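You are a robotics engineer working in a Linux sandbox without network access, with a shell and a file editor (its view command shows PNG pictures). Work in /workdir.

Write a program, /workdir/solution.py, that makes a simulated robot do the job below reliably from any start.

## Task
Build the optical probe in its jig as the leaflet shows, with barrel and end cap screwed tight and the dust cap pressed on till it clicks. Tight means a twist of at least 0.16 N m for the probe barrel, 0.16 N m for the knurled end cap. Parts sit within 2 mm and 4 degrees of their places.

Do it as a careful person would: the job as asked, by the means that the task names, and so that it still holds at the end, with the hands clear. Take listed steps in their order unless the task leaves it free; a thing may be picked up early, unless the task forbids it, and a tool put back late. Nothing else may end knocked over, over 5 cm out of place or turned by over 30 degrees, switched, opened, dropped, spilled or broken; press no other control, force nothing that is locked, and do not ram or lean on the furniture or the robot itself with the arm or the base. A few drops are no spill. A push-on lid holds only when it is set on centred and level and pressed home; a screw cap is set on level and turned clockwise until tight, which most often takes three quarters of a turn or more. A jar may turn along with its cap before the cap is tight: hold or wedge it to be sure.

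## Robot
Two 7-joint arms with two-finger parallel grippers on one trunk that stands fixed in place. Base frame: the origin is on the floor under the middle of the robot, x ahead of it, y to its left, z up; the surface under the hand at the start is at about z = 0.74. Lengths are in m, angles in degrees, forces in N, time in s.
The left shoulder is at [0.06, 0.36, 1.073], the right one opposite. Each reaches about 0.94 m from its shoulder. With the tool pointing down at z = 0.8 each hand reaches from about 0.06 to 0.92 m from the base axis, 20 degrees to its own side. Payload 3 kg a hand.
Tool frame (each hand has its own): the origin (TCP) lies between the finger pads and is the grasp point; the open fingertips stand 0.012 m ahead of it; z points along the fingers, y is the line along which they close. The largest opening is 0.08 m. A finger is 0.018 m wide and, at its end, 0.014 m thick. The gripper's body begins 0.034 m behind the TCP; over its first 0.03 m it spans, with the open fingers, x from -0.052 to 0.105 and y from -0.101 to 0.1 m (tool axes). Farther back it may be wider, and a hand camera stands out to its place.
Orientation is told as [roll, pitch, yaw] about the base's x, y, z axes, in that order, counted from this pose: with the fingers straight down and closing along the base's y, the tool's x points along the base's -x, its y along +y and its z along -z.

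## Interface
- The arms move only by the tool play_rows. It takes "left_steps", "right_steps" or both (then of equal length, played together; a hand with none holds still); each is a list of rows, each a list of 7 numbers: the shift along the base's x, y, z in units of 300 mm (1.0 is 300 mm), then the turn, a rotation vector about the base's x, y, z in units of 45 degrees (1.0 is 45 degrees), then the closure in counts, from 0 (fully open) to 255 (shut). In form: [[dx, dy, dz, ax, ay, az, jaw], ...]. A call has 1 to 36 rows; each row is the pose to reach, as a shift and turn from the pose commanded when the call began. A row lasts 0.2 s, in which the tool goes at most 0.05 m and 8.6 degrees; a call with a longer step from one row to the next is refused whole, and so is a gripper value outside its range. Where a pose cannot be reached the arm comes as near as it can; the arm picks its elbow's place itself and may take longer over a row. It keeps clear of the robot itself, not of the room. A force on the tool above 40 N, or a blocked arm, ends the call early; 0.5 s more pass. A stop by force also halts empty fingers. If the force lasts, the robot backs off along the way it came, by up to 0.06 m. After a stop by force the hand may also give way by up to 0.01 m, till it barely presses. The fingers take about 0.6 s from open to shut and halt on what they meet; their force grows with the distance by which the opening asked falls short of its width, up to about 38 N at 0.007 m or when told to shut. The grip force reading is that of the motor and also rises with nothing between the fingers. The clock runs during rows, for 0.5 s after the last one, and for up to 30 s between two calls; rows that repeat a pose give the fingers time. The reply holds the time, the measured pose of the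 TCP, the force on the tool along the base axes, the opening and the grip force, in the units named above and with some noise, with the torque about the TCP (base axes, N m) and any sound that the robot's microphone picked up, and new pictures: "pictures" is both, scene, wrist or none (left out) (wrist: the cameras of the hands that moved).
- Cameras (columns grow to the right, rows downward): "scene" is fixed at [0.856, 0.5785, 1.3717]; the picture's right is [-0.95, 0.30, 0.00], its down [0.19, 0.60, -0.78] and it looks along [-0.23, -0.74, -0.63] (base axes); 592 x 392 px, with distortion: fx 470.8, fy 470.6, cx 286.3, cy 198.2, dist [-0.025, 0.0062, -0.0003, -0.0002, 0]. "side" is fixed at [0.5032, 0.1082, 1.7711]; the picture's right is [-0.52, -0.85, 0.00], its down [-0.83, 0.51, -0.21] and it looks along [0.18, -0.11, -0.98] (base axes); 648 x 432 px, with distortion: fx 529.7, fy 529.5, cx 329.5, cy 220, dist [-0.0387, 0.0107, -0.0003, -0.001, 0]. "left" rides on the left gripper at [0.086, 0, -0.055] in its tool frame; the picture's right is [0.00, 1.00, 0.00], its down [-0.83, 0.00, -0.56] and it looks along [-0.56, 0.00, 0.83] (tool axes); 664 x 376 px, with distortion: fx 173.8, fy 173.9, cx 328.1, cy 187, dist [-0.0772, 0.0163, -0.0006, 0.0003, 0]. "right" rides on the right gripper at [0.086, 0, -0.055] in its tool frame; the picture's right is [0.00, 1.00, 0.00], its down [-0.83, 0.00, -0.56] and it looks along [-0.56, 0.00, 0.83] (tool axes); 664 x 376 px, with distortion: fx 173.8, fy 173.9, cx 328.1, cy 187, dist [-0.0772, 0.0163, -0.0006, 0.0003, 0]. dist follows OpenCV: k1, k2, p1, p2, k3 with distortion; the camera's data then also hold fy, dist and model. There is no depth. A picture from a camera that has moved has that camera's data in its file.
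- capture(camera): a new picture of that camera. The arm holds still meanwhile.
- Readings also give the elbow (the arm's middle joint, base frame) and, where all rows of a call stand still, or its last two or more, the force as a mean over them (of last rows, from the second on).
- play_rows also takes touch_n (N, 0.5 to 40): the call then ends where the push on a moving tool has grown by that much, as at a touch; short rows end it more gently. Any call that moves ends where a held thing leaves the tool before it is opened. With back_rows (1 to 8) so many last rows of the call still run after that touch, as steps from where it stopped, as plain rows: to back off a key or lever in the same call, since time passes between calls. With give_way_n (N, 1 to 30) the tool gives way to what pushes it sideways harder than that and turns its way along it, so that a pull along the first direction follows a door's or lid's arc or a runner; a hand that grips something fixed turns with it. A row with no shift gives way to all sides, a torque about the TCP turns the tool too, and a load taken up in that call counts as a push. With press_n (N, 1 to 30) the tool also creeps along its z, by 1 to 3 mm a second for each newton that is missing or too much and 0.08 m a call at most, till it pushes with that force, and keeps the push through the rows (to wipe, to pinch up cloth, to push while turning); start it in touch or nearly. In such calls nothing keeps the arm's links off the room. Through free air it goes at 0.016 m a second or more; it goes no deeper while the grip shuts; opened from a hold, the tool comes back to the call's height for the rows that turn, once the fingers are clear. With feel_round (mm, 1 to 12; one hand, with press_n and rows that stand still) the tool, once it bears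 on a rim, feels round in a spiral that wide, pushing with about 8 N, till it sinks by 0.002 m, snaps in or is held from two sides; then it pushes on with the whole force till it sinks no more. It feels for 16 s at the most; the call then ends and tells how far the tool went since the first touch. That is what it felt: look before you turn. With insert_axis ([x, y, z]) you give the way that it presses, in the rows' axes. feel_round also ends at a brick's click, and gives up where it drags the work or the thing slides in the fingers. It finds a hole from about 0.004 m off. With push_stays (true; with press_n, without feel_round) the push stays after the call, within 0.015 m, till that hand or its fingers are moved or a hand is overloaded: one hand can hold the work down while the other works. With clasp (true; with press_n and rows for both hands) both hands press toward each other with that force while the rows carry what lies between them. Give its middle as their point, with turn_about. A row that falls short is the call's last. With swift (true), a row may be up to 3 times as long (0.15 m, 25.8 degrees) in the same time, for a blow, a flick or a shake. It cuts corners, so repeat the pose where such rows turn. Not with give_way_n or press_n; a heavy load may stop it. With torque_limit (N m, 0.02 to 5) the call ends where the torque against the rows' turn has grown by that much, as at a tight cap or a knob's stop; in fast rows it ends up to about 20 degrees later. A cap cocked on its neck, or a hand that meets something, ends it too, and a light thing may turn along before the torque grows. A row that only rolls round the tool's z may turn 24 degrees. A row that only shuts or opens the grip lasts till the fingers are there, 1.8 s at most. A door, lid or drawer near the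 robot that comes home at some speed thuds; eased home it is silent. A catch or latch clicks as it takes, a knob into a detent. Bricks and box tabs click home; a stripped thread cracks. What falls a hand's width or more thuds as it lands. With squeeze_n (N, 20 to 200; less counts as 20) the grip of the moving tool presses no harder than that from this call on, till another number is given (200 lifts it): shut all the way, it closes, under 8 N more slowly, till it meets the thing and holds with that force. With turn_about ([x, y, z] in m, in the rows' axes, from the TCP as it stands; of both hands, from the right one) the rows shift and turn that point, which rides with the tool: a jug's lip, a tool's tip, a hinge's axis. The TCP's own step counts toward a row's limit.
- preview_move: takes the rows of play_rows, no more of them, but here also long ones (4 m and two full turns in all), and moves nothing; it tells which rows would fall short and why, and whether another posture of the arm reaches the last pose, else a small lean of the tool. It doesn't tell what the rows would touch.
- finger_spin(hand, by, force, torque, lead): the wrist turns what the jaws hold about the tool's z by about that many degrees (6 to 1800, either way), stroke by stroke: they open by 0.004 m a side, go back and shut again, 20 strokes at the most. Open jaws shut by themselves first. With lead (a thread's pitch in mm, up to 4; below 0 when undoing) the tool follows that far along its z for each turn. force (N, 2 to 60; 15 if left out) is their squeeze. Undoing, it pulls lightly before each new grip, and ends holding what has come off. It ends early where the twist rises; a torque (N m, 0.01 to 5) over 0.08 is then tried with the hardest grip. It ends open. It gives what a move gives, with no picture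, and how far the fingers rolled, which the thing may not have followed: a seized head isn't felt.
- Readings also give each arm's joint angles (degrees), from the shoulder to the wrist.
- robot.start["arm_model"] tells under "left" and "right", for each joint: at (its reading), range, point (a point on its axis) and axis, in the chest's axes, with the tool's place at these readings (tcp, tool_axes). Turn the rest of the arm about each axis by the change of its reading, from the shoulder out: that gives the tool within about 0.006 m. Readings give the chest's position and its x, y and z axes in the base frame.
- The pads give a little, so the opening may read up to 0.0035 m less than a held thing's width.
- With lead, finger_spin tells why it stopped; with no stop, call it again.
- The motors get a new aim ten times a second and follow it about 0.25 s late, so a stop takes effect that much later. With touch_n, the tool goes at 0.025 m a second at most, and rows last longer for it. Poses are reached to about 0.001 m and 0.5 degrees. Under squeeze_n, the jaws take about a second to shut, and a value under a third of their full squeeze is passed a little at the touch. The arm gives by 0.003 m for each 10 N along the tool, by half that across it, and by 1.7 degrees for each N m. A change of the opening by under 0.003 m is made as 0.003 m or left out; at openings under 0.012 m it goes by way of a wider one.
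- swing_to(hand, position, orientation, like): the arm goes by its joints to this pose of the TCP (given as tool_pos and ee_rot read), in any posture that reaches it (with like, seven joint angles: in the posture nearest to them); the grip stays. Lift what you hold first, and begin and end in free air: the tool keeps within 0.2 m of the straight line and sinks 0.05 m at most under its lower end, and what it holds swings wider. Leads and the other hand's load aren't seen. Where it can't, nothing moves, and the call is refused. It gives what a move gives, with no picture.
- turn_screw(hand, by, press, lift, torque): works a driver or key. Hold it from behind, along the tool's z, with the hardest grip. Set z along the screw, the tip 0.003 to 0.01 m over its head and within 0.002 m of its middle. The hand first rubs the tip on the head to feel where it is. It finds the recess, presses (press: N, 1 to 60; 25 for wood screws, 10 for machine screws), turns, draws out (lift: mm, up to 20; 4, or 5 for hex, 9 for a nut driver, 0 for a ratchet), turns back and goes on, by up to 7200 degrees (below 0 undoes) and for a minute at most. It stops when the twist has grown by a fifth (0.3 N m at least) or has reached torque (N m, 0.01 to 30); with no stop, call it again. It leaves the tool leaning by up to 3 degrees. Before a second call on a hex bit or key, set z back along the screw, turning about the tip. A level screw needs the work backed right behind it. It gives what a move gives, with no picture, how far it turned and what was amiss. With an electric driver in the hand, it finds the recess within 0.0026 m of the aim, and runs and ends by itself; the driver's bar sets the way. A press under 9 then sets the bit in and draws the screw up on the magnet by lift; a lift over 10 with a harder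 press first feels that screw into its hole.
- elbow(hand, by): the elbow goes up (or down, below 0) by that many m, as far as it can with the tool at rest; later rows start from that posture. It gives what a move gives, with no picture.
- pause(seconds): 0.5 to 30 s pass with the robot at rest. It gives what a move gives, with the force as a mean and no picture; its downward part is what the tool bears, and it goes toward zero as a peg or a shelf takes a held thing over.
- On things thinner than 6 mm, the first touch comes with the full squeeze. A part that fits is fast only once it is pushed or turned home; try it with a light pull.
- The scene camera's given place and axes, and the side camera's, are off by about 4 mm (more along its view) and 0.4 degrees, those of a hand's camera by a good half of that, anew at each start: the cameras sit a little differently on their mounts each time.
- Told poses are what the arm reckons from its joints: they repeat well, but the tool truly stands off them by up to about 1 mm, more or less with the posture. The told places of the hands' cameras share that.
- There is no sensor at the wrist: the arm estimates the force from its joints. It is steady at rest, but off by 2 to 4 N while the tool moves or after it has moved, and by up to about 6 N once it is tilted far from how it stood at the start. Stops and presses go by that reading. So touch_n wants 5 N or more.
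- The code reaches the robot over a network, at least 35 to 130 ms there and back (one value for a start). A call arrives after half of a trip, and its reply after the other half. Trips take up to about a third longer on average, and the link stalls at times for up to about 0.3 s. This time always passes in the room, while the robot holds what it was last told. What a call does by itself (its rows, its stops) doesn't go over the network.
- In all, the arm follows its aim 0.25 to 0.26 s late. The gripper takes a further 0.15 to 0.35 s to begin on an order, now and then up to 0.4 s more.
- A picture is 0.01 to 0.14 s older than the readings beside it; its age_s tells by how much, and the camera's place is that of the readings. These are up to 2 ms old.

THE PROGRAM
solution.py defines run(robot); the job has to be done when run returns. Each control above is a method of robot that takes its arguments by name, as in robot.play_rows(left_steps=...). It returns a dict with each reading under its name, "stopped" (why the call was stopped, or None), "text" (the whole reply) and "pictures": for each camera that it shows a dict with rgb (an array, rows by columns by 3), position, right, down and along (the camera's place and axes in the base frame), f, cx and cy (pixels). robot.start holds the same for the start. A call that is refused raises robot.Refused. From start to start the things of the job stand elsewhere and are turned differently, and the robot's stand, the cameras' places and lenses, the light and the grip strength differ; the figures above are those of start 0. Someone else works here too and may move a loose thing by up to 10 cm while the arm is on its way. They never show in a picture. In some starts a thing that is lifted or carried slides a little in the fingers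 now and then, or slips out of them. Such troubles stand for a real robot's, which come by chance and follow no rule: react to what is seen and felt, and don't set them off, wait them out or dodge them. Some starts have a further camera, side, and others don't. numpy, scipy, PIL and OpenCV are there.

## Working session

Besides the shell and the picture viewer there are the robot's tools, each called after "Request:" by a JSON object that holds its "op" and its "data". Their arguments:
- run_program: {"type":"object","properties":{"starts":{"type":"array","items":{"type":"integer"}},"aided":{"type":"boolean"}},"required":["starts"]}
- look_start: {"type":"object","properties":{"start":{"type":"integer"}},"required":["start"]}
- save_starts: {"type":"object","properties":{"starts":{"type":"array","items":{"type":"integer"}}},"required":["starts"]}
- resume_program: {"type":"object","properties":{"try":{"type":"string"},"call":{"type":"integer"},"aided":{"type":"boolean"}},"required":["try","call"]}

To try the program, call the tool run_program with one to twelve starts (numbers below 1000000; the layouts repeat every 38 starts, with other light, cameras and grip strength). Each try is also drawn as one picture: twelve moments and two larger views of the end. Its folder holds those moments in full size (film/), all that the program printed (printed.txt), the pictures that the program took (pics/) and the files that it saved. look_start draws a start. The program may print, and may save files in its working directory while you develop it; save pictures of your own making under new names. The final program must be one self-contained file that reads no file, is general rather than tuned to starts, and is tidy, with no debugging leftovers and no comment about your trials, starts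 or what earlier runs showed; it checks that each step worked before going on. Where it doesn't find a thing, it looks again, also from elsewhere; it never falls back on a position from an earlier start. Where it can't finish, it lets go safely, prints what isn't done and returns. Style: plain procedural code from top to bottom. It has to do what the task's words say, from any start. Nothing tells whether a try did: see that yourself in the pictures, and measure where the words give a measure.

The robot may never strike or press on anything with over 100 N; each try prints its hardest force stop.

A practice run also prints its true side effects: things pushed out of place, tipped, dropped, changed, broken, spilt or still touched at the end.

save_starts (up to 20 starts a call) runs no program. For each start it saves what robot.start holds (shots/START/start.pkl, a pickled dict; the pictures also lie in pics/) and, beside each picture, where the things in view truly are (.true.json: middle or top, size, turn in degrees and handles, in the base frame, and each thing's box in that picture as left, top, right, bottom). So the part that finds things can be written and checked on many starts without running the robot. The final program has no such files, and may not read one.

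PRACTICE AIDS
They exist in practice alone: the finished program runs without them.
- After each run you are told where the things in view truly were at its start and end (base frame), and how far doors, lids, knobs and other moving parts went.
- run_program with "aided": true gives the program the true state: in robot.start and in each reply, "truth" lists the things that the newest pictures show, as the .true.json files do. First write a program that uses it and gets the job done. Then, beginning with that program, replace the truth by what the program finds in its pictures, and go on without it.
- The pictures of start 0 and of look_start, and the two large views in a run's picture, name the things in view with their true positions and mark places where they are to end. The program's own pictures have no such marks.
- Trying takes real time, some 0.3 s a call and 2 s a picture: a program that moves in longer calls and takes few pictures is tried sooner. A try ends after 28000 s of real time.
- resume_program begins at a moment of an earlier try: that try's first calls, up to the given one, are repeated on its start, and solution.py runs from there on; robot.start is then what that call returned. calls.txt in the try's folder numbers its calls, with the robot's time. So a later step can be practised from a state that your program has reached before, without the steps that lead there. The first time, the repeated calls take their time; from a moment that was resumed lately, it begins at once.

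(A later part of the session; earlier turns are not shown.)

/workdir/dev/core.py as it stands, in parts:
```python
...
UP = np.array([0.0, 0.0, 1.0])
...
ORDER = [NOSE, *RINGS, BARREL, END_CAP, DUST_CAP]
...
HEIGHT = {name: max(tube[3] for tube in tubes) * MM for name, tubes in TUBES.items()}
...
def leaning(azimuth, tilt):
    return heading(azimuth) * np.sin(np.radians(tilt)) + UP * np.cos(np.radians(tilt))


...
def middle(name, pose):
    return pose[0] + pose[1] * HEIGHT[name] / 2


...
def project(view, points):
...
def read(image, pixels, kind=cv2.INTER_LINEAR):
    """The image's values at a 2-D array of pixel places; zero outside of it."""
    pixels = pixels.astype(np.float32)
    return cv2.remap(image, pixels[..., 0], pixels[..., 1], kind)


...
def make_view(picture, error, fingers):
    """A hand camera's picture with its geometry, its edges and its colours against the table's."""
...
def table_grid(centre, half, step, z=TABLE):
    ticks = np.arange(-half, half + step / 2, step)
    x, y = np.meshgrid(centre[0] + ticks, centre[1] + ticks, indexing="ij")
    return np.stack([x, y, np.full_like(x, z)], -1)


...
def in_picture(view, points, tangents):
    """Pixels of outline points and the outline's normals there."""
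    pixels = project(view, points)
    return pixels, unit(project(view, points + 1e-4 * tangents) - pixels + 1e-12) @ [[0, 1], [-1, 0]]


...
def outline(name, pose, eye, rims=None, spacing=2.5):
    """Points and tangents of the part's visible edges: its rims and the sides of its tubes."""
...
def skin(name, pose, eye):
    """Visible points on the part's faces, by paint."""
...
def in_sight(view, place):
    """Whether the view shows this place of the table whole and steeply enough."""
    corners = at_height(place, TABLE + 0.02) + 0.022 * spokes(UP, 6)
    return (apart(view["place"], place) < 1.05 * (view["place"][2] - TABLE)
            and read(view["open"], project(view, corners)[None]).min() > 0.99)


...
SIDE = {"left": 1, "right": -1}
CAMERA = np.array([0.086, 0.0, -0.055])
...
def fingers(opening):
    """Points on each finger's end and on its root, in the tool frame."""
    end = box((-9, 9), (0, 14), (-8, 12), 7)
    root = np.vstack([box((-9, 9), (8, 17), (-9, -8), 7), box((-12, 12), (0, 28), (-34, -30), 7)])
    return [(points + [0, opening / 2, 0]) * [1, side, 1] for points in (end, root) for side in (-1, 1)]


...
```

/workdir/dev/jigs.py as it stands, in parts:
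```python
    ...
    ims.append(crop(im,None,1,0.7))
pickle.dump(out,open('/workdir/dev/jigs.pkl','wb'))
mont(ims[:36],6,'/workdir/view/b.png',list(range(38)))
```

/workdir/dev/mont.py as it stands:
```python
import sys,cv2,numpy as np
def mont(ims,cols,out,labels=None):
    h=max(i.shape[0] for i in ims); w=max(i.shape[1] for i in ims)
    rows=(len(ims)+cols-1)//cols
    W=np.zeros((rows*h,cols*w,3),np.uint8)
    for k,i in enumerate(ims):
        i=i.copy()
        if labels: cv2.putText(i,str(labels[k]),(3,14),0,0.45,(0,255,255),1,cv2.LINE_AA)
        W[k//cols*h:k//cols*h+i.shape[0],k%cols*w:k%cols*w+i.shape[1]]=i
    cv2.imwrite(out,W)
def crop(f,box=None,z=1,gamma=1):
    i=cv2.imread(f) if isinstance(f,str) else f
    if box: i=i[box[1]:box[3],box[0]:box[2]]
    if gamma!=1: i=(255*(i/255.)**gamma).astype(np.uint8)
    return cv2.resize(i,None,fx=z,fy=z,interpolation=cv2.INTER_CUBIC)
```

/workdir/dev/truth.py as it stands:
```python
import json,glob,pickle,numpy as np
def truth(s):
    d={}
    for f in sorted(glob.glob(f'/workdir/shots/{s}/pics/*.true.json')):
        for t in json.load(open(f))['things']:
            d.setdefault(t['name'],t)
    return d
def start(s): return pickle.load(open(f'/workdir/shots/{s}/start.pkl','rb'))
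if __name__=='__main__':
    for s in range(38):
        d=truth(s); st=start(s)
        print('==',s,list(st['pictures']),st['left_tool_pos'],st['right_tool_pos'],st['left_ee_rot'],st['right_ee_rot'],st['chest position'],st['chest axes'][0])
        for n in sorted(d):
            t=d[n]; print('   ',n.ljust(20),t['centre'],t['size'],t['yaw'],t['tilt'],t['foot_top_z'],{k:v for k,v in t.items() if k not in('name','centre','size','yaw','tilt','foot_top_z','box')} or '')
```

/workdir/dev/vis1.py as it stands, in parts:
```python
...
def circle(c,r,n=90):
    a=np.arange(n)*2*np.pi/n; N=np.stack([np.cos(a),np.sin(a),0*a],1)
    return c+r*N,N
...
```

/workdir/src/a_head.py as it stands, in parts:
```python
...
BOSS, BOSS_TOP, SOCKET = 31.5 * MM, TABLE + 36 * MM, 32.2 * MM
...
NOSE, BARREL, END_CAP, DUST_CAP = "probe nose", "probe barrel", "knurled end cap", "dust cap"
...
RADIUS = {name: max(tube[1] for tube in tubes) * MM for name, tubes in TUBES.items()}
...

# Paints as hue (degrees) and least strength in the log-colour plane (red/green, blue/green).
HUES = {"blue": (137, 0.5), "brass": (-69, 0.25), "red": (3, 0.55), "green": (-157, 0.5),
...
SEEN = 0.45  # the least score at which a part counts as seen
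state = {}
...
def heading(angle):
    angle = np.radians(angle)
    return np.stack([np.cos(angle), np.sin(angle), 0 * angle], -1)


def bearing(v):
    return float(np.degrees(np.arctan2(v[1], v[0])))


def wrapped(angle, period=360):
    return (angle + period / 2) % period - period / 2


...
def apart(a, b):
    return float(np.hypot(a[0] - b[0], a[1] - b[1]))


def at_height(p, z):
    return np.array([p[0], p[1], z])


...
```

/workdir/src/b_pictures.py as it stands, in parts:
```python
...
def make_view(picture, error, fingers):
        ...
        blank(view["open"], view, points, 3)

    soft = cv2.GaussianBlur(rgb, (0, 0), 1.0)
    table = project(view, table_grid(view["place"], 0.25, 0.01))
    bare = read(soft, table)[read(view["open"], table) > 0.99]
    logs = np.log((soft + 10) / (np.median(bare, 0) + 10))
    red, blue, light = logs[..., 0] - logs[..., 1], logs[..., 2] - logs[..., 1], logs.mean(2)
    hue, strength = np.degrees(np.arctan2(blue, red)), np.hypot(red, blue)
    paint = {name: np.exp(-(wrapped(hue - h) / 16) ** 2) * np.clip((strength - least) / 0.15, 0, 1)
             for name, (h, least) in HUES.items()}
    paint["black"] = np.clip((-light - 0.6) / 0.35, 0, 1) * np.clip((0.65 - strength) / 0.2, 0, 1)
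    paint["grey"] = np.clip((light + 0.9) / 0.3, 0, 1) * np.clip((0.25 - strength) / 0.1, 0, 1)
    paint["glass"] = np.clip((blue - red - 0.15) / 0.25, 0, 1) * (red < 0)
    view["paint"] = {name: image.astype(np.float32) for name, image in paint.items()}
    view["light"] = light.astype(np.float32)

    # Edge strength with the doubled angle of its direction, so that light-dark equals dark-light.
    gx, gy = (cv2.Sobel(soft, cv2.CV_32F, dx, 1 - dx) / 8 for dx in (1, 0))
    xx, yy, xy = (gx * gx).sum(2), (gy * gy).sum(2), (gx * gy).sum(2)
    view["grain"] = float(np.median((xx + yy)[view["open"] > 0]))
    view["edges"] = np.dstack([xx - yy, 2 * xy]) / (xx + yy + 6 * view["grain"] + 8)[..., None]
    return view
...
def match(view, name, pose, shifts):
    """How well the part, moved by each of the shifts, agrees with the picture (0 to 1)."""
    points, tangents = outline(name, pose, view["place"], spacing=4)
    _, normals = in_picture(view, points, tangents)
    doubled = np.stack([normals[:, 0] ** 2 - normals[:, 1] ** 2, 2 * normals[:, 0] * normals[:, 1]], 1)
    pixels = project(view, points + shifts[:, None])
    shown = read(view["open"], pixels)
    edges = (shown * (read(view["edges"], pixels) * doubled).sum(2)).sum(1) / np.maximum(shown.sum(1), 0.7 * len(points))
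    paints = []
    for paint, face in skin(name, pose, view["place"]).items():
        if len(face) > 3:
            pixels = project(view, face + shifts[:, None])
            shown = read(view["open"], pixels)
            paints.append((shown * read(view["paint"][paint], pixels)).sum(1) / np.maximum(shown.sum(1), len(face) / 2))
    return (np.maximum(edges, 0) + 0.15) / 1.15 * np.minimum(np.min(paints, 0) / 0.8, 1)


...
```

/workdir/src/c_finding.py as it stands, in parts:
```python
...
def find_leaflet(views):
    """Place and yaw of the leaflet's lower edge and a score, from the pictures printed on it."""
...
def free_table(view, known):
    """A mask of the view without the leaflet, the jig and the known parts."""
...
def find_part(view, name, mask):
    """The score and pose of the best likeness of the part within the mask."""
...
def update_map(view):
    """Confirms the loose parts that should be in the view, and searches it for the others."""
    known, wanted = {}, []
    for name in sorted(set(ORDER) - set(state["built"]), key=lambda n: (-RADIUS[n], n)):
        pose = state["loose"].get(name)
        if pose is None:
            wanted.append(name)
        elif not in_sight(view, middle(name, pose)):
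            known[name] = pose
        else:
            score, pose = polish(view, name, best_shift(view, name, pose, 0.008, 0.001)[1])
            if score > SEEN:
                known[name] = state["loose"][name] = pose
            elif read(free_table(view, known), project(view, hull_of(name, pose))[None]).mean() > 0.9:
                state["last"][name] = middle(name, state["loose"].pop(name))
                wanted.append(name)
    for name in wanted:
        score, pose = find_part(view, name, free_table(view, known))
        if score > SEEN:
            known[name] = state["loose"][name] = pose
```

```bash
    gaps = distances(spots, others) - max(RADIUS[name], HEIGHT[name] / 2)
    for spot in sorted(spots[gaps > 0.025], key=lambda spot: apart(spot, near)):
        sideways = abs(tilt) > 25 or (axes_of([0, 0, 0, 0, tilt]) @ grasp[1])[2] < 0.9
        for yaw in sorted(yaws_at(hand, spot, 180 if sideways else 30), key=lambda yaw: abs(yaw - near[3])):
            axes = axes_of([0, 0, 0, yaw, tilt])
            pose = resting(name, spot, axes @ grasp[1])
            stance = np.r_[pose[0] - axes @ grasp[0], yaw, tilt]
            if room(hand, stance, WIDTH[name] + 0.016, parts=others) > 0.015:
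                yield stance


def put_down(hand, stance):
    """Lowers the held part onto the table by feel and lets it go."""
    name = state["held"][hand]
    travel(hand, raised(stance, 0.012))
    if not shift(hand, -0.02 * UP, 0.001, touch_n=6) and tool(hand)[0][2] > stance[2]:
        raise Trouble(f"the {name} did not reach the table")
    pose = held_pose(hand)
    tilt = min(RESTS[name], key=lambda tilt: abs(tilt - angle_between(pose[1], UP)) - 30 * (tilt == 0))
    let_go(hand, hull_of(name, pose)[:, 2].max() + 0.03 - tool(hand)[0][2])
    state["loose"][name] = resting(name, middle(name, pose), leaning(bearing(pose[1]), tilt))


def moves_for(name, pose):
    """Hands with stances to take and to put down, those first that turn the part most toward upright."""
    slant = angle_between(pose[1], UP)
    goal = 0 if slant < 125 else 90
    turns = [slant - goal - short for short in ((0, 5) if goal or name == BARREL else (0, 8, 16))] if slant > 5 else []
    options = [(hand, stance) for hand in ("right", "left") for stance in grasps(hand, name, pose, range(-40, 61, 10))]
    for turn in turns + [0]:
        choices = []
        for rank, (hand, stance) in enumerate(options):
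            tilt = stance[4] - turn * (1 if pose[1] @ heading(stance[3]) > 0 else -1)
            choices.append((max(abs(tilt), 1.5 * abs(stance[4])) + rank / 10, hand, stance, tilt))
        for _, hand, stance, tilt in sorted(choices, key=lambda one: one[0]):
            if abs(tilt) < 80:
                grasp = into_tool(stance[:3], axes_of(stance), pose)
                for _, target in zip(range(3), spots_for(hand, name, grasp, tilt, stance)):
                    yield hand, stance, target


def move_aside(name, pose):
    """Puts the part where the right hand gets at it well, and turns it upright or toward that."""
    for hand, stance, target in moves_for(name, pose):
        state["loose"].pop(name)
        load = [hull_of(name, into_tool(stance[:3], axes_of(stance), pose))]
        way = route(hand, stance, target, WIDTH[name], load)
        state["loose"][name] = pose
        if way:
            take(hand, name, stance)
            state["rests"][name] = (0,) if upright(pose) else RESTS[name]
            put_down(hand, target)
            return
    raise Trouble(f"there is no way to take the {name}")


def fetch(name):
    """Ends with the part upright in the right hand, gripped from straight above."""
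    for _ in range(5):
        pose = locate(name)
        straight = grasps("right", name, pose, [0]) if upright(pose) else []
        if straight:
            take("right", name, straight[0])
            return
        move_aside(name, pose)
    raise Trouble(f"the {name} could not be stood upright within reach")

EOF
cat > src/f_build.py <<'EOF'

# ---------------------------------------------------------------- building

def seat_of(name):
    """The foot of the part once it is home."""
    if name == NOSE:
        return state["jig"] - SINK[name] * MM * UP
    below = ORDER[ORDER.index(name) - 1]
    return top_of(below, state["built"][below]) - SINK[name] * MM * UP


def bring_over(name, yaw, gap):
    """Holds the part's foot this far above the mouth that it goes into."""
    axes = axes_of([0, 0, 0, yaw, 0])
    stance = np.r_[seat_of(name) + (SINK[name] * MM + gap) * UP - axes @ state["grasp"][0], yaw, 0]
    travel("right", stance)
    settle("right", stance)


def left_to_go(name):
    return held_pose("right")[0][2] - seat_of(name)[2]


def press(force, rows, **options):
    return play("right", [np.zeros(6)] * rows, press_n=force, **options)


def push_in(name, short):
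    """Presses the part down to within `short` of its seat, feeling for the mouth if it stands on the rim."""
    for _ in range(6):
        before = left_to_go(name)
        press(10, int(np.clip(6 + (before - short) / 0.003, 8, 24)))
        if left_to_go(name) < short:
            return
        if left_to_go(name) > before - 0.002:
            press(12, 3, feel_round=3)
    raise Trouble(f"the {name} did not go in")


def hex_yaw():
    """The hand's yaw, nearest to straight, at which the held nose's flats line up with the socket's."""
    turns, scores = np.arange(0, 60, 0.5), 0
    for gap in (0.05, 0.02):
        bring_over(NOSE, 0, gap)
        scores = scores + hex_scores(look("right"), held_pose("right"), turns + stance_of("right")[3])
    return wrapped(state["socket yaw"] - turns[scores.argmax()], 60)


def confirm(name):
    """Looks at the top of the stack for the part in its seat, and notes where exactly it sits."""
    pose = seat_of(name), UP
    view = look_at(top_of(name, pose), 0.1)
    score, pose = polish(view, name, best_shift(view, name, pose, 0.003, 0.0005)[1])
    if score < SEEN or apart(pose[0], state["jig"]) > 0.003:
        raise Trouble(f"the {name} does not show in its seat")
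    state["built"][name] = fit([view], name, pose, FLAT, RIMS[name][:2])[0]


def mount(name):
    fetch(name)
    bring_over(name, hex_yaw() if name == NOSE else 0, 0.004)
    slide("right", look("right"))
    if name == BARREL:
        raise SystemExit
    push_in(name, 0.002)
    let_go("right", 0.04)
    confirm(name)


def make_safe():
    """Frees the hands after a step went wrong: a held part goes back on the table."""
    for hand in SIDE:
        if hand in state["held"]:
            name, stance = state["held"][hand], stance_of(hand)
            put_down(hand, next(spots_for(hand, name, state["grasp"], stance[4], stance)))
        elif tool(hand)[0][2] < 0.96:
            set_jaws(hand, max(opening_of(hand) + 0.012, 0.06))
            shift(hand, 0.05 * UP)


def run(robot):
    state.update(robot=robot, now=dict(robot.start), jaw={hand: 0 for hand in SIDE}, held={}, built={}, loose={},
                 last={}, error={hand: np.zeros(6) for hand in SIDE},
                 rests={name: (91,) if name == BARREL else (0,) for name in ORDER})
    survey()
    measure_jig()
    for name in ORDER:
        for attempt in range(4):
            try:
                mount(name)
                break
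            except Trouble as trouble:
                print(trouble)
                make_safe()
        else:
            return
EOF
cat > dev/hooks.py <<'EOF'


# ================================================================ development hooks
import pickle as _pk, time as _time, functools as _ft, sys as _sys
np.set_printoptions(suppress=True, precision=4, linewidth=200)
_log = open('log.txt', 'w'); _depth = [0]; _T = {}; _n = [0]
def _w(*a): print('%7.1f %3d' % (state['now']['t'], _n[0]), '  ' * _depth[0], *a, file=_log, flush=True)
def _f(v):
    if isinstance(v, dict): return '<view>' if 'rgb' in v else '{..}'
    if isinstance(v, (tuple, list)): return '(' + ' '.join(_f(x) for x in v[:6]) + ')'
    if isinstance(v, np.ndarray): return '[' + ' '.join('%.4g' % round(float(x), 4) for x in v.ravel()[:6]) + ']'
    if isinstance(v, float): return '%.4g' % v
    return str(v)
def _wrap(name, after=None):
    fn = globals()[name]
    def w(*a, **k):
        _w(name, *map(_f, a), *(f'{x}={y}' for x, y in k.items())); _depth[0] += 1
        try: r = fn(*a, **k)
        except Trouble as t:
            if not getattr(t, 'told', 0): _w('TROUBLE', t); t.told = 1
            raise
        finally: _depth[0] -= 1
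        extra = after(r, *a) if after else ''
        if r is not None and not isinstance(r, dict) or extra: _w('  ->', _f(r) if not isinstance(r, dict) else '', extra)
        return r
    globals()[name] = w
_call = call
def call(control, **a):
    r = _call(control, **a); _n[0] += 1
    for t in r.get('truth') or []: _T[t['name']] = t
    if control == 'capture' and a['camera'] in SIDE:
        p = dict(r['pictures'][a['camera']]); h = a['camera']
        p['dev'] = dict(hand=h, tool=tool(h), opening=opening_of(h), truth=r.get('truth'), by=_sys._getframe(2).f_code.co_name,
                        state={k: (dict(v) if isinstance(v, dict) else v) for k, v in state.items() if k not in ('robot', 'now')})
        del p['rgb']; _pk.dump(p, open('v%03d.pkl' % _n[0], 'wb'))
    snd = {k: v for k, v in r.items() if 'sound' in k or 'heard' in k}
    if r.get('stopped') and 'as much as was asked' not in r['stopped'] or snd: _w('  !', control, (r.get('stopped') or '')[:150], snd or '')
    if control == 'finger_spin': _w('  spin', {k: v for k, v in r.items() if not k.startswith(('left', 'chest', 'right_j', 'right_e', 'text', 'pictures', 'truth'))})
    return r
def _err(name, pose):
    t = _T.get(name)
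    if not t or pose is None: return ''
    return 'truth err %s tilt %s/%.0f' % (((middle(name, pose) - t['centre']) * 1000).round(1), t['tilt'], angle_between(pose[1], UP)) + (' az %.0f' % wrapped(bearing(pose[1]) - t['yaw']) if t['tilt'] > 20 else '')
def _st(h='right'): return '%s F%s o=%.4f' % (_f(stance_of(h)), state['now'][h + '_contact_force'], opening_of(h))
_after = dict(locate=lambda r, n: _err(n, r), survey=lambda r: ' '.join(n.split()[-2][:4] + ':' + ('%.0f' % (1000 * apart(middle(n, state['loose'][n]), _T[n]['centre'])) if n in _T else 'ok') if n in state['loose'] else n + ':MISSING' for n in ORDER),
              measure_jig=lambda r: '%s %.1f %s' % (state['jig'], state['socket yaw'], (state['error']['right'] * 1000).round(1)),
              take=lambda r, h, n, s: 'grasp %s seen %s o=%.4f' % (_f(state['grasp']), _f(state['first seen']), opening_of(h)),
              slide=lambda r, *a: _f(state.get('slide')), press=lambda r, *a: 'togo %.1f %s' % (1000 * left_to_go(state['held']['right']), _st()) if 'right' in state['held'] else _st(),
              hex_yaw=lambda r: 'truth %.1f' % wrapped(state['socket yaw'] - _T[NOSE]['yaw'] + stance_of('right')[3], 60) if NOSE in _T else '',
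              confirm=lambda r, n: 'off %s %s' % (((state['built'][n][0] - state['jig'])[:2] * 1000).round(2), _err(n, state['built'][n])))
for _name in 'survey measure_jig hunt locate take slide put_down move_aside fetch push_in press hex_yaw confirm mount make_safe screw_down press_on review_stack clear_round_jig wiggle'.split():
    if _name in globals(): _wrap(_name, _after.get(_name))
EOF
cat > dev/build.sh <<'EOF'
#!/bin/bash
cd /workdir; cat src/[a-y]_*.py > dev/core.py
if [ "$1" = final ]; then cp dev/core.py solution.py; else cat dev/core.py dev/hooks.py "$@" > solution.py; fi
python3 -m py_compile solution.py && rm -rf __pycache__
EOF
dev/build.sh
```

```text
(no output)
```

Request:
{"op": "run_program", "data": {"starts": [54], "aided": true}}

```text
start 54: the program ran to its end; ended at 112 s after 52 calls; force stops 0; side effects: none; picture: runs/014_start54/film.png
truly, at the start (base frame, m): probe nose middle [0.498, 0.112, 0.764], turned 93.0 degrees; blue lens cell middle [0.688, 0.104, 0.751], turned 5.0 degrees; spacer tube middle [0.747, 0.001, 0.753], turned 103.0 degrees; red aperture stop middle [0.724, -0.196, 0.749], turned 80.0 degrees; green lens cell middle [0.62, -0.214, 0.75], turned -11.0 degrees; black baffle ring middle [0.647, -0.362, 0.749], turned 9.0 degrees; purple filter cell middle [0.58, 0.031, 0.749], turned 13.0 degrees; pressure ring middle [0.482, -0.466, 0.749], turned 71.0 degrees; probe barrel middle [0.477, 0.214, 0.765], turned -11.0 degrees; knurled end cap middle [0.721, -0.305, 0.757], turned -13.0 degrees; dust cap middle [0.747, -0.106, 0.75], turned 16.0 degrees; probe leaflet middle [0.901, -0.158, 0.873], turned -88.0 degrees
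truly, at the end (base frame, m): probe nose middle [0.498, 0.112, 0.764], turned 93.0 degrees; blue lens cell middle [0.688, 0.104, 0.751], turned 5.0 degrees; spacer tube middle [0.747, 0.001, 0.753], turned 103.0 degrees; red aperture stop middle [0.724, -0.196, 0.749], turned 80.0 degrees; green lens cell middle [0.62, -0.214, 0.75], turned -11.0 degrees; black baffle ring middle [0.647, -0.362, 0.749], turned 9.0 degrees; purple filter cell middle [0.58, 0.031, 0.749], turned 13.0 degrees; pressure ring middle [0.482, -0.466, 0.749], turned 71.0 degrees; probe barrel middle [0.477, 0.214, 0.765], turned -11.0 degrees; knurled end cap middle [0.721, -0.305, 0.757], turned -13.0 degrees; dust cap middle [0.747, -0.106, 0.75], turned 16.0 degrees
the probe nose is no longer where it was
there is no free way for the right hand
there is no free way for the right hand
there is no free way for the right hand
```

```bash
cd /workdir && cat runs/014_start54/log.txt | cut -c1-220; ls runs/014_start54 runs/014_start54/pics | tr '\n' ' '; cat runs/014_start54/pics/$(ls runs/014_start54/pics | grep right.json | tail -1)
```

```text
    0.0   0  survey
   25.5  14    -> None prob:189 blue lens cell:MISSING spac:2 aper:2 lens:2 baff:1 filt:2 pres:450 prob:4 end:1 dust cap:MISSING
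   25.5  14  measure_jig
   55.5  29    -> None [ 0.6107 -0.1     0.776 ] 30.1 [ 1.   0.1 -1.5  4.3  1.8 -5.6]
   55.5  29  mount probe nose
   55.5  29    fetch probe nose
   55.5  29      locate probe nose
   59.9  31        -> ([0.6908 0.0992 0.74] [0 0 1]) truth err [192.8 -12.8   0.5] tilt 0/0
   59.9  31      take right probe nose [0.6908 0.0992 0.779 6.058 0]
   68.8  35        TROUBLE the probe nose is no longer where it was
   68.8  35  make_safe
   71.7  37  mount probe nose
   71.7  37    fetch probe nose
   71.7  37      locate probe nose
   75.2  39        hunt probe nose
  112.4  52        TROUBLE there is no free way for the right hand
  112.4  52  make_safe
  112.4  52  mount probe nose
  112.4  52    fetch probe nose
  112.4  52      locate probe nose
  112.4  52        TROUBLE there is no free way for the right hand
  112.4  52  make_safe
  112.4  52  mount probe nose
  112.4  52    fetch probe nose
  112.4  52      locate probe nose
  112.4  52        TROUBLE there is no free way for the right hand
  112.4  52  make_safe
runs/014_start54: calls.txt film film.png log.txt pics printed.txt solution.py v003.pkl v005.pkl v008.pkl v010.pkl v012.pkl v014.pkl v017.pkl v020.pkl v023.pkl v026.pkl v029.pkl v031.pkl v035.pkl v039.pkl v041.pkl v045.pkl v048.pkl v051.pkl  runs/014_start54/pics: 000_left.json 000_left.png 000_right.json 000_right.png 000_scene.json 000_scene.png 000_side.json 000_side.png 003_left.json 003_left.png 006_left.json 006_left.png 010_right.json 010_right.png 013_right.json 013_right.png 015_right.json 015_right.png 018_right.json 018_right.png 022_right.json 022_right.png 025_right.json 025_right.png 029_right.json 029_right.png 033_right.json 033_right.png 036_right.json 036_right.png 039_right.json 039_right.png 044_right.json 044_right.png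 049_right.json 049_right.png 051_right.json 051_right.png 057_left.json 057_left.png 061_right.json 061_right.png 065_left.json 065_left.png {"position": [0.6348, -0.0994, 1.0249], "right": [0.0008, 1.0, -0.0011], "down": [0.8269, -0.0, 0.5623], "along": [0.5623, -0.0013, -0.8269], "f": 173.8, "cx": 328.1, "cy": 187.0, "fy": 173.9, "dist": [-0.0772, 0.0163, -0.0006, 0.0003, 0], "model": "radial", "age_s": 0.04}
```

```bash
cd /workdir && cat > dev/data.py <<'EOF'
import sys,glob,pickle,os; sys.path.insert(0,'/workdir/dev')
import core
from core import *
from truth import truth,start
np.set_printoptions(suppress=True,precision=3,linewidth=170)
def load(f): return pickle.load(open(f,'rb'))
def true_pose(t):
    n=t['name']; axis=leaning(t['yaw'],t['tilt']) if t['tilt']>3 else UP
    if t['tilt']<=3: return np.array([*t['centre'][:2],t['foot_top_z'][0]]),UP
    return np.array(t['centre'])-axis*HEIGHT[n]/2,axis
def tool_from(p):
    ax=np.column_stack([p['right'],p['down'],p['along']])
    C=np.array([[0,1,0],[-0.829,0,-0.559],[-0.559,0,0.829]]).T
    R=ax@C.T; return np.array(p['position'])-R@CAMERA,R
def view_of(p,err=np.zeros(6),opening=0.08):
    place,axes=tool_from(p)
    return make_view(p,err,[place+q@axes.T for q in fingers(opening)])
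def run_views(d,by=None):
    vs=sorted(glob.glob(d+'/v[0-9]*.pkl'),key=lambda f:int(f.split('/v')[-1][:-4])); ps=sorted([f for f in glob.glob(d+'/pics/*.png') if '/000_' not in f and 'scene' not in f and 'side' not in f],key=lambda f:int(os.path.basename(f).split('_')[0]))
    for v,f in zip(vs,ps):
        p=load(v)
        if by and p['dev']['by'] not in by: continue
        p['rgb']=cv2.imread(f)[...,::-1].copy(); p['file']=f; p['v']=v
        yield p
def run_view(p):
    d=p['dev']; place,axes=d['tool']
    return make_view(p,d['state']['error'][d['hand']],[place+q@axes.T for q in fingers(d['opening'])])
def samples():
    for s in range(38):
        st=start(s); T=truth(s)
        for h in ('left','right'): yield 's%d%s'%(s,h[0]),st['pictures'][h],T
    for d in sorted(glob.glob('/workdir/runs/008*')):
        for f in sorted(glob.glob(d+'/*.pkl')):
            if f.endswith('T.pkl'): continue
            p=load(f); yield d[-2:]+os.path.basename(f)[:-4],p,{t['name']:t for t in p['reading']['truth']}
EOF
cat > dev/t7.py <<'EOF'
from data import *
S={}; tables=[]
for tag,p,T in samples():
    v=view_of(p); soft=cv2.GaussianBlur(v['rgb'],(0,0),1.0)
    tb=project(v,table_grid(v['place'],0.25,0.01)); ref=np.median(read(soft,tb)[read(v['open'],tb)>0.99],0); tables.append((tag,ref))
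    for n,t in T.items():
        if n not in ORDER: continue
        pose=true_pose(t)
        if not in_sight(v,middle(n,pose)): continue
        sh=table_grid((0,0),0.006,0.001,0).reshape(-1,3)
        pts,tan=outline(n,pose,v['place']); _,nm=in_picture(v,pts,tan); db=np.stack([nm[:,0]**2-nm[:,1]**2,2*nm[:,0]*nm[:,1]],1)
        e=(read(v['edges'],project(v,pts+sh[:,None]))*db).sum(2).mean(1); pose=(pose[0]+sh[e.argmax()],pose[1])
        for paint,face in skin(n,pose,v['place']).items():
            if len(face)>3: S.setdefault((n,paint),[]).append((tag,read(soft,project(v,face)[None])[0],ref,e.max()))
pickle.dump((S,tables),open('dev/colours.pkl','wb'))
R=np.array([r for t,r in tables]); print('table',np.percentile(R,[0,10,50,90,100],axis=0).round().tolist()); L=np.log(R); print('table hue',np.percentile(np.c_[L[:,0]-L[:,1],L[:,2]-L[:,1]],[0,10,50,90,100],axis=0).round(2).tolist())
for k,l in S.items():
    F=[]
    for tag,c,ref,e in l:
        g=np.log((c+10)/(ref+10)); r,b=g[:,0]-g[:,1],g[:,2]-g[:,1]
        r,b=np.median(r),np.median(b); F.append((np.degrees(np.arctan2(b,r)),np.hypot(r,b),np.median(g.mean(1)),e))
    F=np.array(F); print(k,len(l),*[nm+str(np.percentile(F[:,i],[2,10,50,90,98]).round(2 if i else 0).tolist()) for i,nm in enumerate(['hue','str','light','edge'])])
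EOF
python3 dev/t7.py
```

```text
table [[75.0, 80.0, 77.0], [88.0, 95.0, 94.0], [102.0, 112.0, 113.0], [121.0, 132.0, 134.0], [140.0, 148.0, 149.0]]
table hue [[-0.19, -0.06], [-0.14, -0.04], [-0.09, 0.01], [-0.04, 0.04], [-0.01, 0.1]]
('probe nose', 'grey') 62 hue[-176.0, -168.0, -90.0, -24.0, 129.0] str[0.0, 0.01, 0.01, 0.03, 0.05] light[-0.39, -0.37, -0.28, -0.06, 0.09] edge[0.41, 0.44, 0.53, 0.63, 0.75]
('probe nose', 'glass') 62 hue[127.0, 136.0, 145.0, 151.0, 154.0] str[0.19, 0.27, 0.49, 0.64, 0.7] light[-1.62, -1.59, -1.36, -1.09, -1.04] edge[0.41, 0.44, 0.53, 0.63, 0.75]
('green lens cell', 'green') 68 hue[-158.0, -157.0, -155.0, -153.0, -151.0] str[0.52, 0.58, 0.78, 1.24, 1.41] light[-1.16, -1.02, -0.82, -0.66, -0.57] edge[0.62, 0.67, 0.7, 0.75, 0.78]
('purple filter cell', 'purple') 67 hue[54.0, 54.0, 57.0, 60.0, 61.0] str[0.51, 0.56, 0.66, 1.02, 1.18] light[-0.73, -0.68, -0.57, -0.35, -0.24] edge[0.66, 0.71, 0.78, 0.83, 0.83]
('pressure ring', 'grey') 59 hue[-54.0, -52.0, -48.0, -44.0, -43.0] str[0.05, 0.06, 0.07, 0.08, 0.09] light[-0.18, -0.15, -0.03, 0.04, 0.07] edge[0.46, 0.5, 0.71, 0.87, 0.94]
('probe barrel', 'black') 55 hue[116.0, 120.0, 131.0, 137.0, 142.0] str[0.06, 0.1, 0.16, 0.27, 0.3] light[-1.6, -1.45, -1.17, -1.0, -0.8] edge[0.28, 0.45, 0.69, 0.84, 0.87]
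('probe barrel', 'grey') 55 hue[-170.0, -139.0, -87.0, -31.0, 156.0] str[0.01, 0.01, 0.02, 0.02, 0.03] light[-0.52, -0.37, -0.25, -0.15, -0.08] edge[0.28, 0.45, 0.69, 0.84, 0.87]
('blue lens cell', 'blue') 61 hue[123.0, 127.0, 132.0, 139.0, 143.0] str[0.47, 0.51, 0.62, 0.88, 1.07] light[-1.0, -0.94, -0.76, -0.58, -0.42] edge[0.61, 0.64, 0.72, 0.77, 0.81]
('spacer tube', 'brass') 64 hue[-72.0, -71.0, -69.0, -66.0, -65.0] str[0.35, 0.38, 0.44, 0.54, 0.7] light[-0.65, -0.62, -0.52, -0.34, -0.16] edge[0.7, 0.73, 0.79, 0.83, 0.87]
('red aperture stop', 'red') 58 hue[-1.0, -0.0, 2.0, 3.0, 4.0] str[0.5, 0.55, 0.81, 1.34, 1.42] light[-1.15, -1.02, -0.76, -0.6, -0.51] edge[0.64, 0.75, 0.83, 0.91, 0.94]
('black baffle ring', 'black') 51 hue[112.0, 119.0, 127.0, 135.0, 137.0] str[0.07, 0.07, 0.12, 0.25, 0.31] light[-1.7, -1.51, -1.06, -0.91, -0.84] edge[0.55, 0.63, 0.79, 0.89, 0.91]
('knurled end cap', 'grey') 57 hue[-74.0, -68.0, -61.0, -45.0, -40.0] str[0.05, 0.05, 0.06, 0.07, 0.09] light[-0.3, -0.26, -0.13, 0.17, 0.54] edge[0.38, 0.44, 0.58, 0.83, 0.96]
('knurled end cap', 'brass') 57 hue[-73.0, -72.0, -66.0, -62.0, -60.0] str[0.27, 0.28, 0.36, 0.77, 0.91] light[-0.64, -0.57, -0.41, -0.15, 0.19] edge[0.38, 0.44, 0.58, 0.83, 0.96]
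('dust cap', 'orange') 61 hue[-51.0, -49.0, -42.0, -38.0, -35.0] str[0.48, 0.51, 0.65, 0.91, 0.98] light[-0.53, -0.48, -0.36, -0.27, -0.18] edge[0.61, 0.67, 0.78, 0.89, 0.92]
```

```bash
cd /workdir && python3 - <<'EOF'
s=open('src/a_head.py').read()
a=s.index('# Paints as hue'); b=s.index('SEEN =')
s=s[:a]+'''# Hues in degrees, in the plane of log(red / green) and log(blue / green) against the table's colour.
HUES = {"blue": 132, "brass": -69, "red": 2, "green": -155, "purple": 57, "orange": -43}
# The plainer a part looks, the later it is searched for, when the others are ruled out.
PLAIN = [BARREL, "black baffle ring", NOSE, END_CAP, "pressure ring"]
'''+s[b:]
open('src/a_head.py','w').write(s)
s=open('src/b_pictures.py').read()
a=s.index('    paint = {name: np.exp'); b=s.index('    view["paint"] =')
s=s[:a]+'''    vivid = np.clip((strength - 0.12 + 0.3 * np.minimum(light, 0)) / 0.1, 0, 1)
    paint = {name: vivid * np.exp(-(wrapped(hue - h) / 20) ** 4) for name, h in HUES.items()}
    paint["black"] = np.clip((-light - 0.45) / 0.25, 0, 1) * (1 - vivid)
    paint["grey"] = np.clip((light + 0.95) / 0.25, 0, 1) * np.clip((0.25 - strength) / 0.1, 0, 1)
    paint["glass"] = np.clip((blue - red - 0.1) / 0.15, 0, 1) * (red < 0)
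'''+s[b:]
s=s.replace("np.minimum(np.min(paints, 0) / 0.8, 1)","np.clip((np.min(paints, 0) - 0.25) / 0.5, 0.01, 1)")
open('src/b_pictures.py','w').write(s)
s=open('src/c_finding.py').read()
s=s.replace('sorted(set(ORDER) - set(state["built"]), key=lambda n: (-RADIUS[n], n)):\n','[name for name in ORDER if name not in PLAIN] + PLAIN:\n        if name in state["built"] or name in state["held"].values():\n            continue\n')
open('src/c_finding.py','w').write(s)
EOF
dev/build.sh; cat > dev/t8.py <<'EOF'
from data import *
from multiprocessing import Pool
J=load('dev/jigs.pkl')
def one(a):
    tag,p,T=a; s=int(''.join(c for c in tag[:3] if c.isdigit())) if tag[0]=='s' and tag[-1] in 'lr' and tag[1].isdigit() else int(tag[:2].replace('t',''))
    L=truth(s)['probe leaflet']; lf=np.array(L['centre'])-0.0965*heading(L['yaw']+90.)
    state.update(leaflet=np.r_[lf[:2],L['yaw']+90],jig=at_height(J[s],BOSS_TOP),built={},loose={},last={},held={},rests={n:(91,) if n==BARREL else (0,) for n in ORDER})
    v=view_of(p); known={}; out=[]
    for n in [n for n in ORDER if n not in PLAIN]+PLAIN:
        sc,pose=find_part(v,n,free_table(v,known))
        t=T.get(n); vis=t is not None and in_sight(v,t['centre'])
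        err=apart(middle(n,pose),t['centre']) if t and pose else 9
        if sc>SEEN: known[n]=pose
        out.append((tag,n,vis,sc,err,wrapped(bearing(pose[1])-t['yaw']) if n==BARREL and err<0.02 else 0,v['place'][2]))
    return out
if __name__=='__main__':
    R=sum(Pool(2).map(one,list(samples())),[])
    for n in ORDER:
        r=[x for x in R if x[1]==n]; ok=[x for x in r if x[4]<0.012]; bad=sorted([(round(x[3],2),x[0],round(x[4]*1000)) for x in r if x[4]>=0.012 and x[3]>0.3])[::-1]
        print(n,len(ok),'score',np.percentile([x[3] for x in ok],[0,5,25,50]).round(2),'low',[(x[0],round(x[3],2)) for x in ok if x[2] and x[3]<SEEN][:5],'missed',[x[0] for x in r if x[2] and x[4]>=0.012][:8],'false',bad[:6], [round(x[5]) for x in ok if abs(x[5])>3] or '')
EOF
time python3 dev/t8.py
```

```text
multiprocessing.pool.RemoteTraceback: 
"""
Traceback (most recent call last):
  File "/workdir/dev/t8.py", line 6, in one
    L=truth(s)['probe leaflet']; lf=np.array(L['centre'])-0.0965*heading(L['yaw']+90.)
      ~~~~~~~~^^^^^^^^^^^^^^^^^
KeyError: 'probe leaflet'
"""

The above exception was the direct cause of the following exception:

Traceback (most recent call last):
  File "/workdir/dev/t8.py", line 17, in <module>
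    R=sum(Pool(2).map(one,list(samples())),[])
          ~~~~~~~~~~~^^^^^^^^^^^^^^^^^^^^^
KeyError: 'probe leaflet'

real	0m31.913s
user	0m49.777s
sys	0m3.097s
```

```bash
cd /workdir && cat > dev/leafs.py <<'EOF'
from data import *
out={}
for s in range(38):
    L=truth(s).get('probe leaflet')
    if L: out[s]=np.r_[(np.array(L['centre'])-0.0965*heading(L['yaw']+90.))[:2],L['yaw']+90]
    else:
        sc,lf=find_leaflet([view_of(start(s)['pictures'][h]) for h in SIDE]); print(s,round(float(sc),2),lf); out[s]=lf
pickle.dump(out,open('dev/leafs.pkl','wb'))
EOF
python3 dev/leafs.py; python3 - <<'EOF'
s=open('/workdir/dev/t8.py').read()
s=s.replace("    L=truth(s)['probe leaflet']; lf=np.array(L['centre'])-0.0965*heading(L['yaw']+90.)\n","").replace("np.r_[lf[:2],L['yaw']+90]","LF[s]").replace("J=load('dev/jigs.pkl')","J=load('dev/jigs.pkl'); LF=load('dev/leafs.pkl')")
open('/workdir/dev/t8.py','w').write(s)
EOF
time python3 dev/t8.py
```

```text
0 0.72 [ 0.898  0.014 -4.5  ]
1 0.76 [ 0.804 -0.156  6.   ]
3 0.85 [ 0.914 -0.108  2.   ]
4 0.62 [ 0.828 -0.044 -1.   ]
5 0.82 [ 0.886 -0.132 -1.   ]
6 0.5 [ 0.96  -0.028  1.   ]
8 0.74 [ 0.902 -0.208 -0.5  ]
9 0.75 [ 0.898 -0.282  3.5  ]
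10 0.74 [ 0.852 -0.004  1.   ]
12 0.85 [ 0.922 -0.186  0.5  ]
13 0.68 [ 0.922 -0.122 -3.   ]
14 0.54 [ 0.974 -0.046 -8.5  ]
15 0.78 [ 0.87  -0.124 -3.   ]
16 0.78 [ 0.81  -0.158  0.5  ]
17 0.82 [ 0.842 -0.072  0.   ]
18 0.9 [ 0.812 -0.208  4.   ]
19 0.59 [ 0.952 -0.104 -4.   ]
21 0.83 [ 0.802 -0.132  2.5  ]
22 0.68 [ 0.86  -0.096 -0.5  ]
23 0.6 [ 0.92 -0.14 -2.  ]
24 0.67 [ 0.866 -0.09   1.   ]
25 0.68 [ 0.904 -0.17   3.   ]
26 0.68 [ 0.868 -0.124  7.   ]
28 0.68 [ 0.814 -0.02  -4.   ]
30 0.73 [ 0.898 -0.154  0.   ]
32 0.78 [ 0.922 -0.298 -3.   ]
33 0.85 [ 0.96  -0.172  3.   ]
34 0.71 [ 0.816 -0.068 -2.5  ]
36 0.53 [ 0.922 -0.052 -5.5  ]
probe nose 52 score [0.38 0.46 0.54 0.57] low [('s13l', 0.42), ('s29r', 0.38), ('29sur3', 0.44)] missed ['s3l', 's6r', 's12r', 's19r', 's20l', 's22r', 's23r', 's30l'] false [(0.62, 's9l', 143), (0.61, 's20l', 287), (0.55, 's33r', 416), (0.54, 's33l', 198), (0.52, 's37r', 297), (0.52, 's23r', 212)] 
blue lens cell 61 score [0.55 0.59 0.69 0.73] low [] missed [] false [] 
spacer tube 64 score [0.49 0.55 0.7  0.78] low [] missed [] false [] 
red aperture stop 58 score [0.57 0.72 0.81 0.85] low [] missed [] false [] 
green lens cell 68 score [0.55 0.66 0.71 0.74] low [] missed ['s27r'] false [] 
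black baffle ring 50 score [0.6  0.63 0.72 0.77] low [] missed ['s33r', 's34l'] false [(0.59, 't7nose', 270), (0.58, 't7sur0', 369), (0.53, 's1l', 650), (0.49, 't4nose', 364), (0.46, '29nose', 224), (0.46, '14red', 250)] 
purple filter cell 67 score [0.65 0.74 0.77 0.8 ] low [] missed ['33dust'] false [] 
pressure ring 52 score [0.5  0.53 0.6  0.71] low [] missed ['s0r', 's5l', 's6r', 's12r', 's23r', 's24r', 's36r', 't7sur3'] false [(0.77, 's30l', 617), (0.7, 's13l', 317), (0.67, 's12r', 234), (0.66, 's23r', 145), (0.65, 't4sur3', 361), (0.6, '12purple', 186)] 
probe barrel 49 score [0.45 0.53 0.65 0.73] low [] missed ['s3r', 's11r', 's20l', 's36r', '14barrel', '29dust'] false [(0.67, 's3r', 17), (0.62, 's20l', 25), (0.61, '14barrel', 19), (0.54, 's15r', 72), (0.52, '29dust', 18), (0.37, '33purple', 278)] [-9, 8, -88, 6, 5, 6]
knurled end cap 49 score [0.17 0.24 0.49 0.61] low [('s7r', 0.37), ('s11r', 0.24), ('s12r', 0.21), ('s16r', 0.44), ('s17r', 0.35)] missed ['s1r', 's6r', 's19r', 's24r', 's28r', 's34l', 's34r', 's36r'] false [(0.37, 's37l', 96)] 
dust cap 61 score [0.25 0.68 0.73 0.8 ] low [('12sur1', 0.25)] missed [] false [] 
real	3m16.394s
user	6m15.901s
sys	0m3.244s
```

```bash
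cd /workdir && cat >> dev/data.py <<'EOF'
def draw(v,things,centre,half=45,z=3,label=''):
    u=project(v,np.array(centre)[None])[0]; x0,y0=int(u[0])-half,int(u[1])-half
    im=cv2.warpAffine(v['rgb'],np.float32([[z,0,-z*x0+(z-1)/2],[0,z,-z*y0+(z-1)/2]]),(2*half*z,2*half*z),flags=cv2.INTER_CUBIC)
    im=(255*(np.clip(im,0,255)/255)**0.7).astype(np.uint8)[...,::-1].copy()
    for n,pose in things:
        for q in project(v,outline(n,pose,v['place'],spacing=4)[0]):
            cv2.circle(im,(int(round((q[0]-x0)*z+(z-1)/2)),int(round((q[1]-y0)*z+(z-1)/2))),0,(0,255,255),-1)
    cv2.putText(im,label,(2,12),0,0.4,(0,255,0),1,cv2.LINE_AA)
    return im
J=load('/workdir/dev/jigs.pkl'); LF=load('/workdir/dev/leafs.pkl')
def setup(tag):
    s=int(''.join(c for c in tag[:3] if c.isdigit())) if tag[0]=='s' and tag[1].isdigit() else int(tag[:2].replace('t',''))
    state.update(leaflet=LF[s],jig=at_height(J[s],BOSS_TOP),built={},loose={},last={},held={},rests={n:(91,) if n==BARREL else (0,) for n in ORDER})
from mont import mont
EOF
cat > dev/t9.py <<'EOF'
from data import *
want={'s3l':NOSE,'s6r':NOSE,'s12r':NOSE,'s9l':NOSE,'s20l':NOSE,'s33r':NOSE,'s30l':'pressure ring','s13l':'pressure ring','t4sur3':'pressure ring','12purple':'pressure ring','t7nose':'black baffle ring','s1l':'black baffle ring','s3r':BARREL,'14barrel':BARREL,'s11r':END_CAP,'s1r':END_CAP,'s24r':END_CAP,'12sur1':DUST_CAP}
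ims=[]
for tag,p,T in samples():
    if tag not in want: continue
    setup(tag); v=view_of(p); known={}
    for n in [n for n in ORDER if n not in PLAIN]+PLAIN:
        sc,pose=find_part(v,n,free_table(v,known))
        if n==want[tag]: break
        if sc>SEEN: known[n]=pose
    c=middle(n,pose) if pose and not(tag in('s3l','s6r','s12r','s1r','s24r')) else T[n]['centre']
    ims.append(draw(v,[(n,pose)] if pose else [],c,label='%s %s %.2f'%(tag,n[-8:],sc)))
mont(ims,6,'view/a.png')
EOF
python3 dev/t9.py
```

```text
(no output)
```

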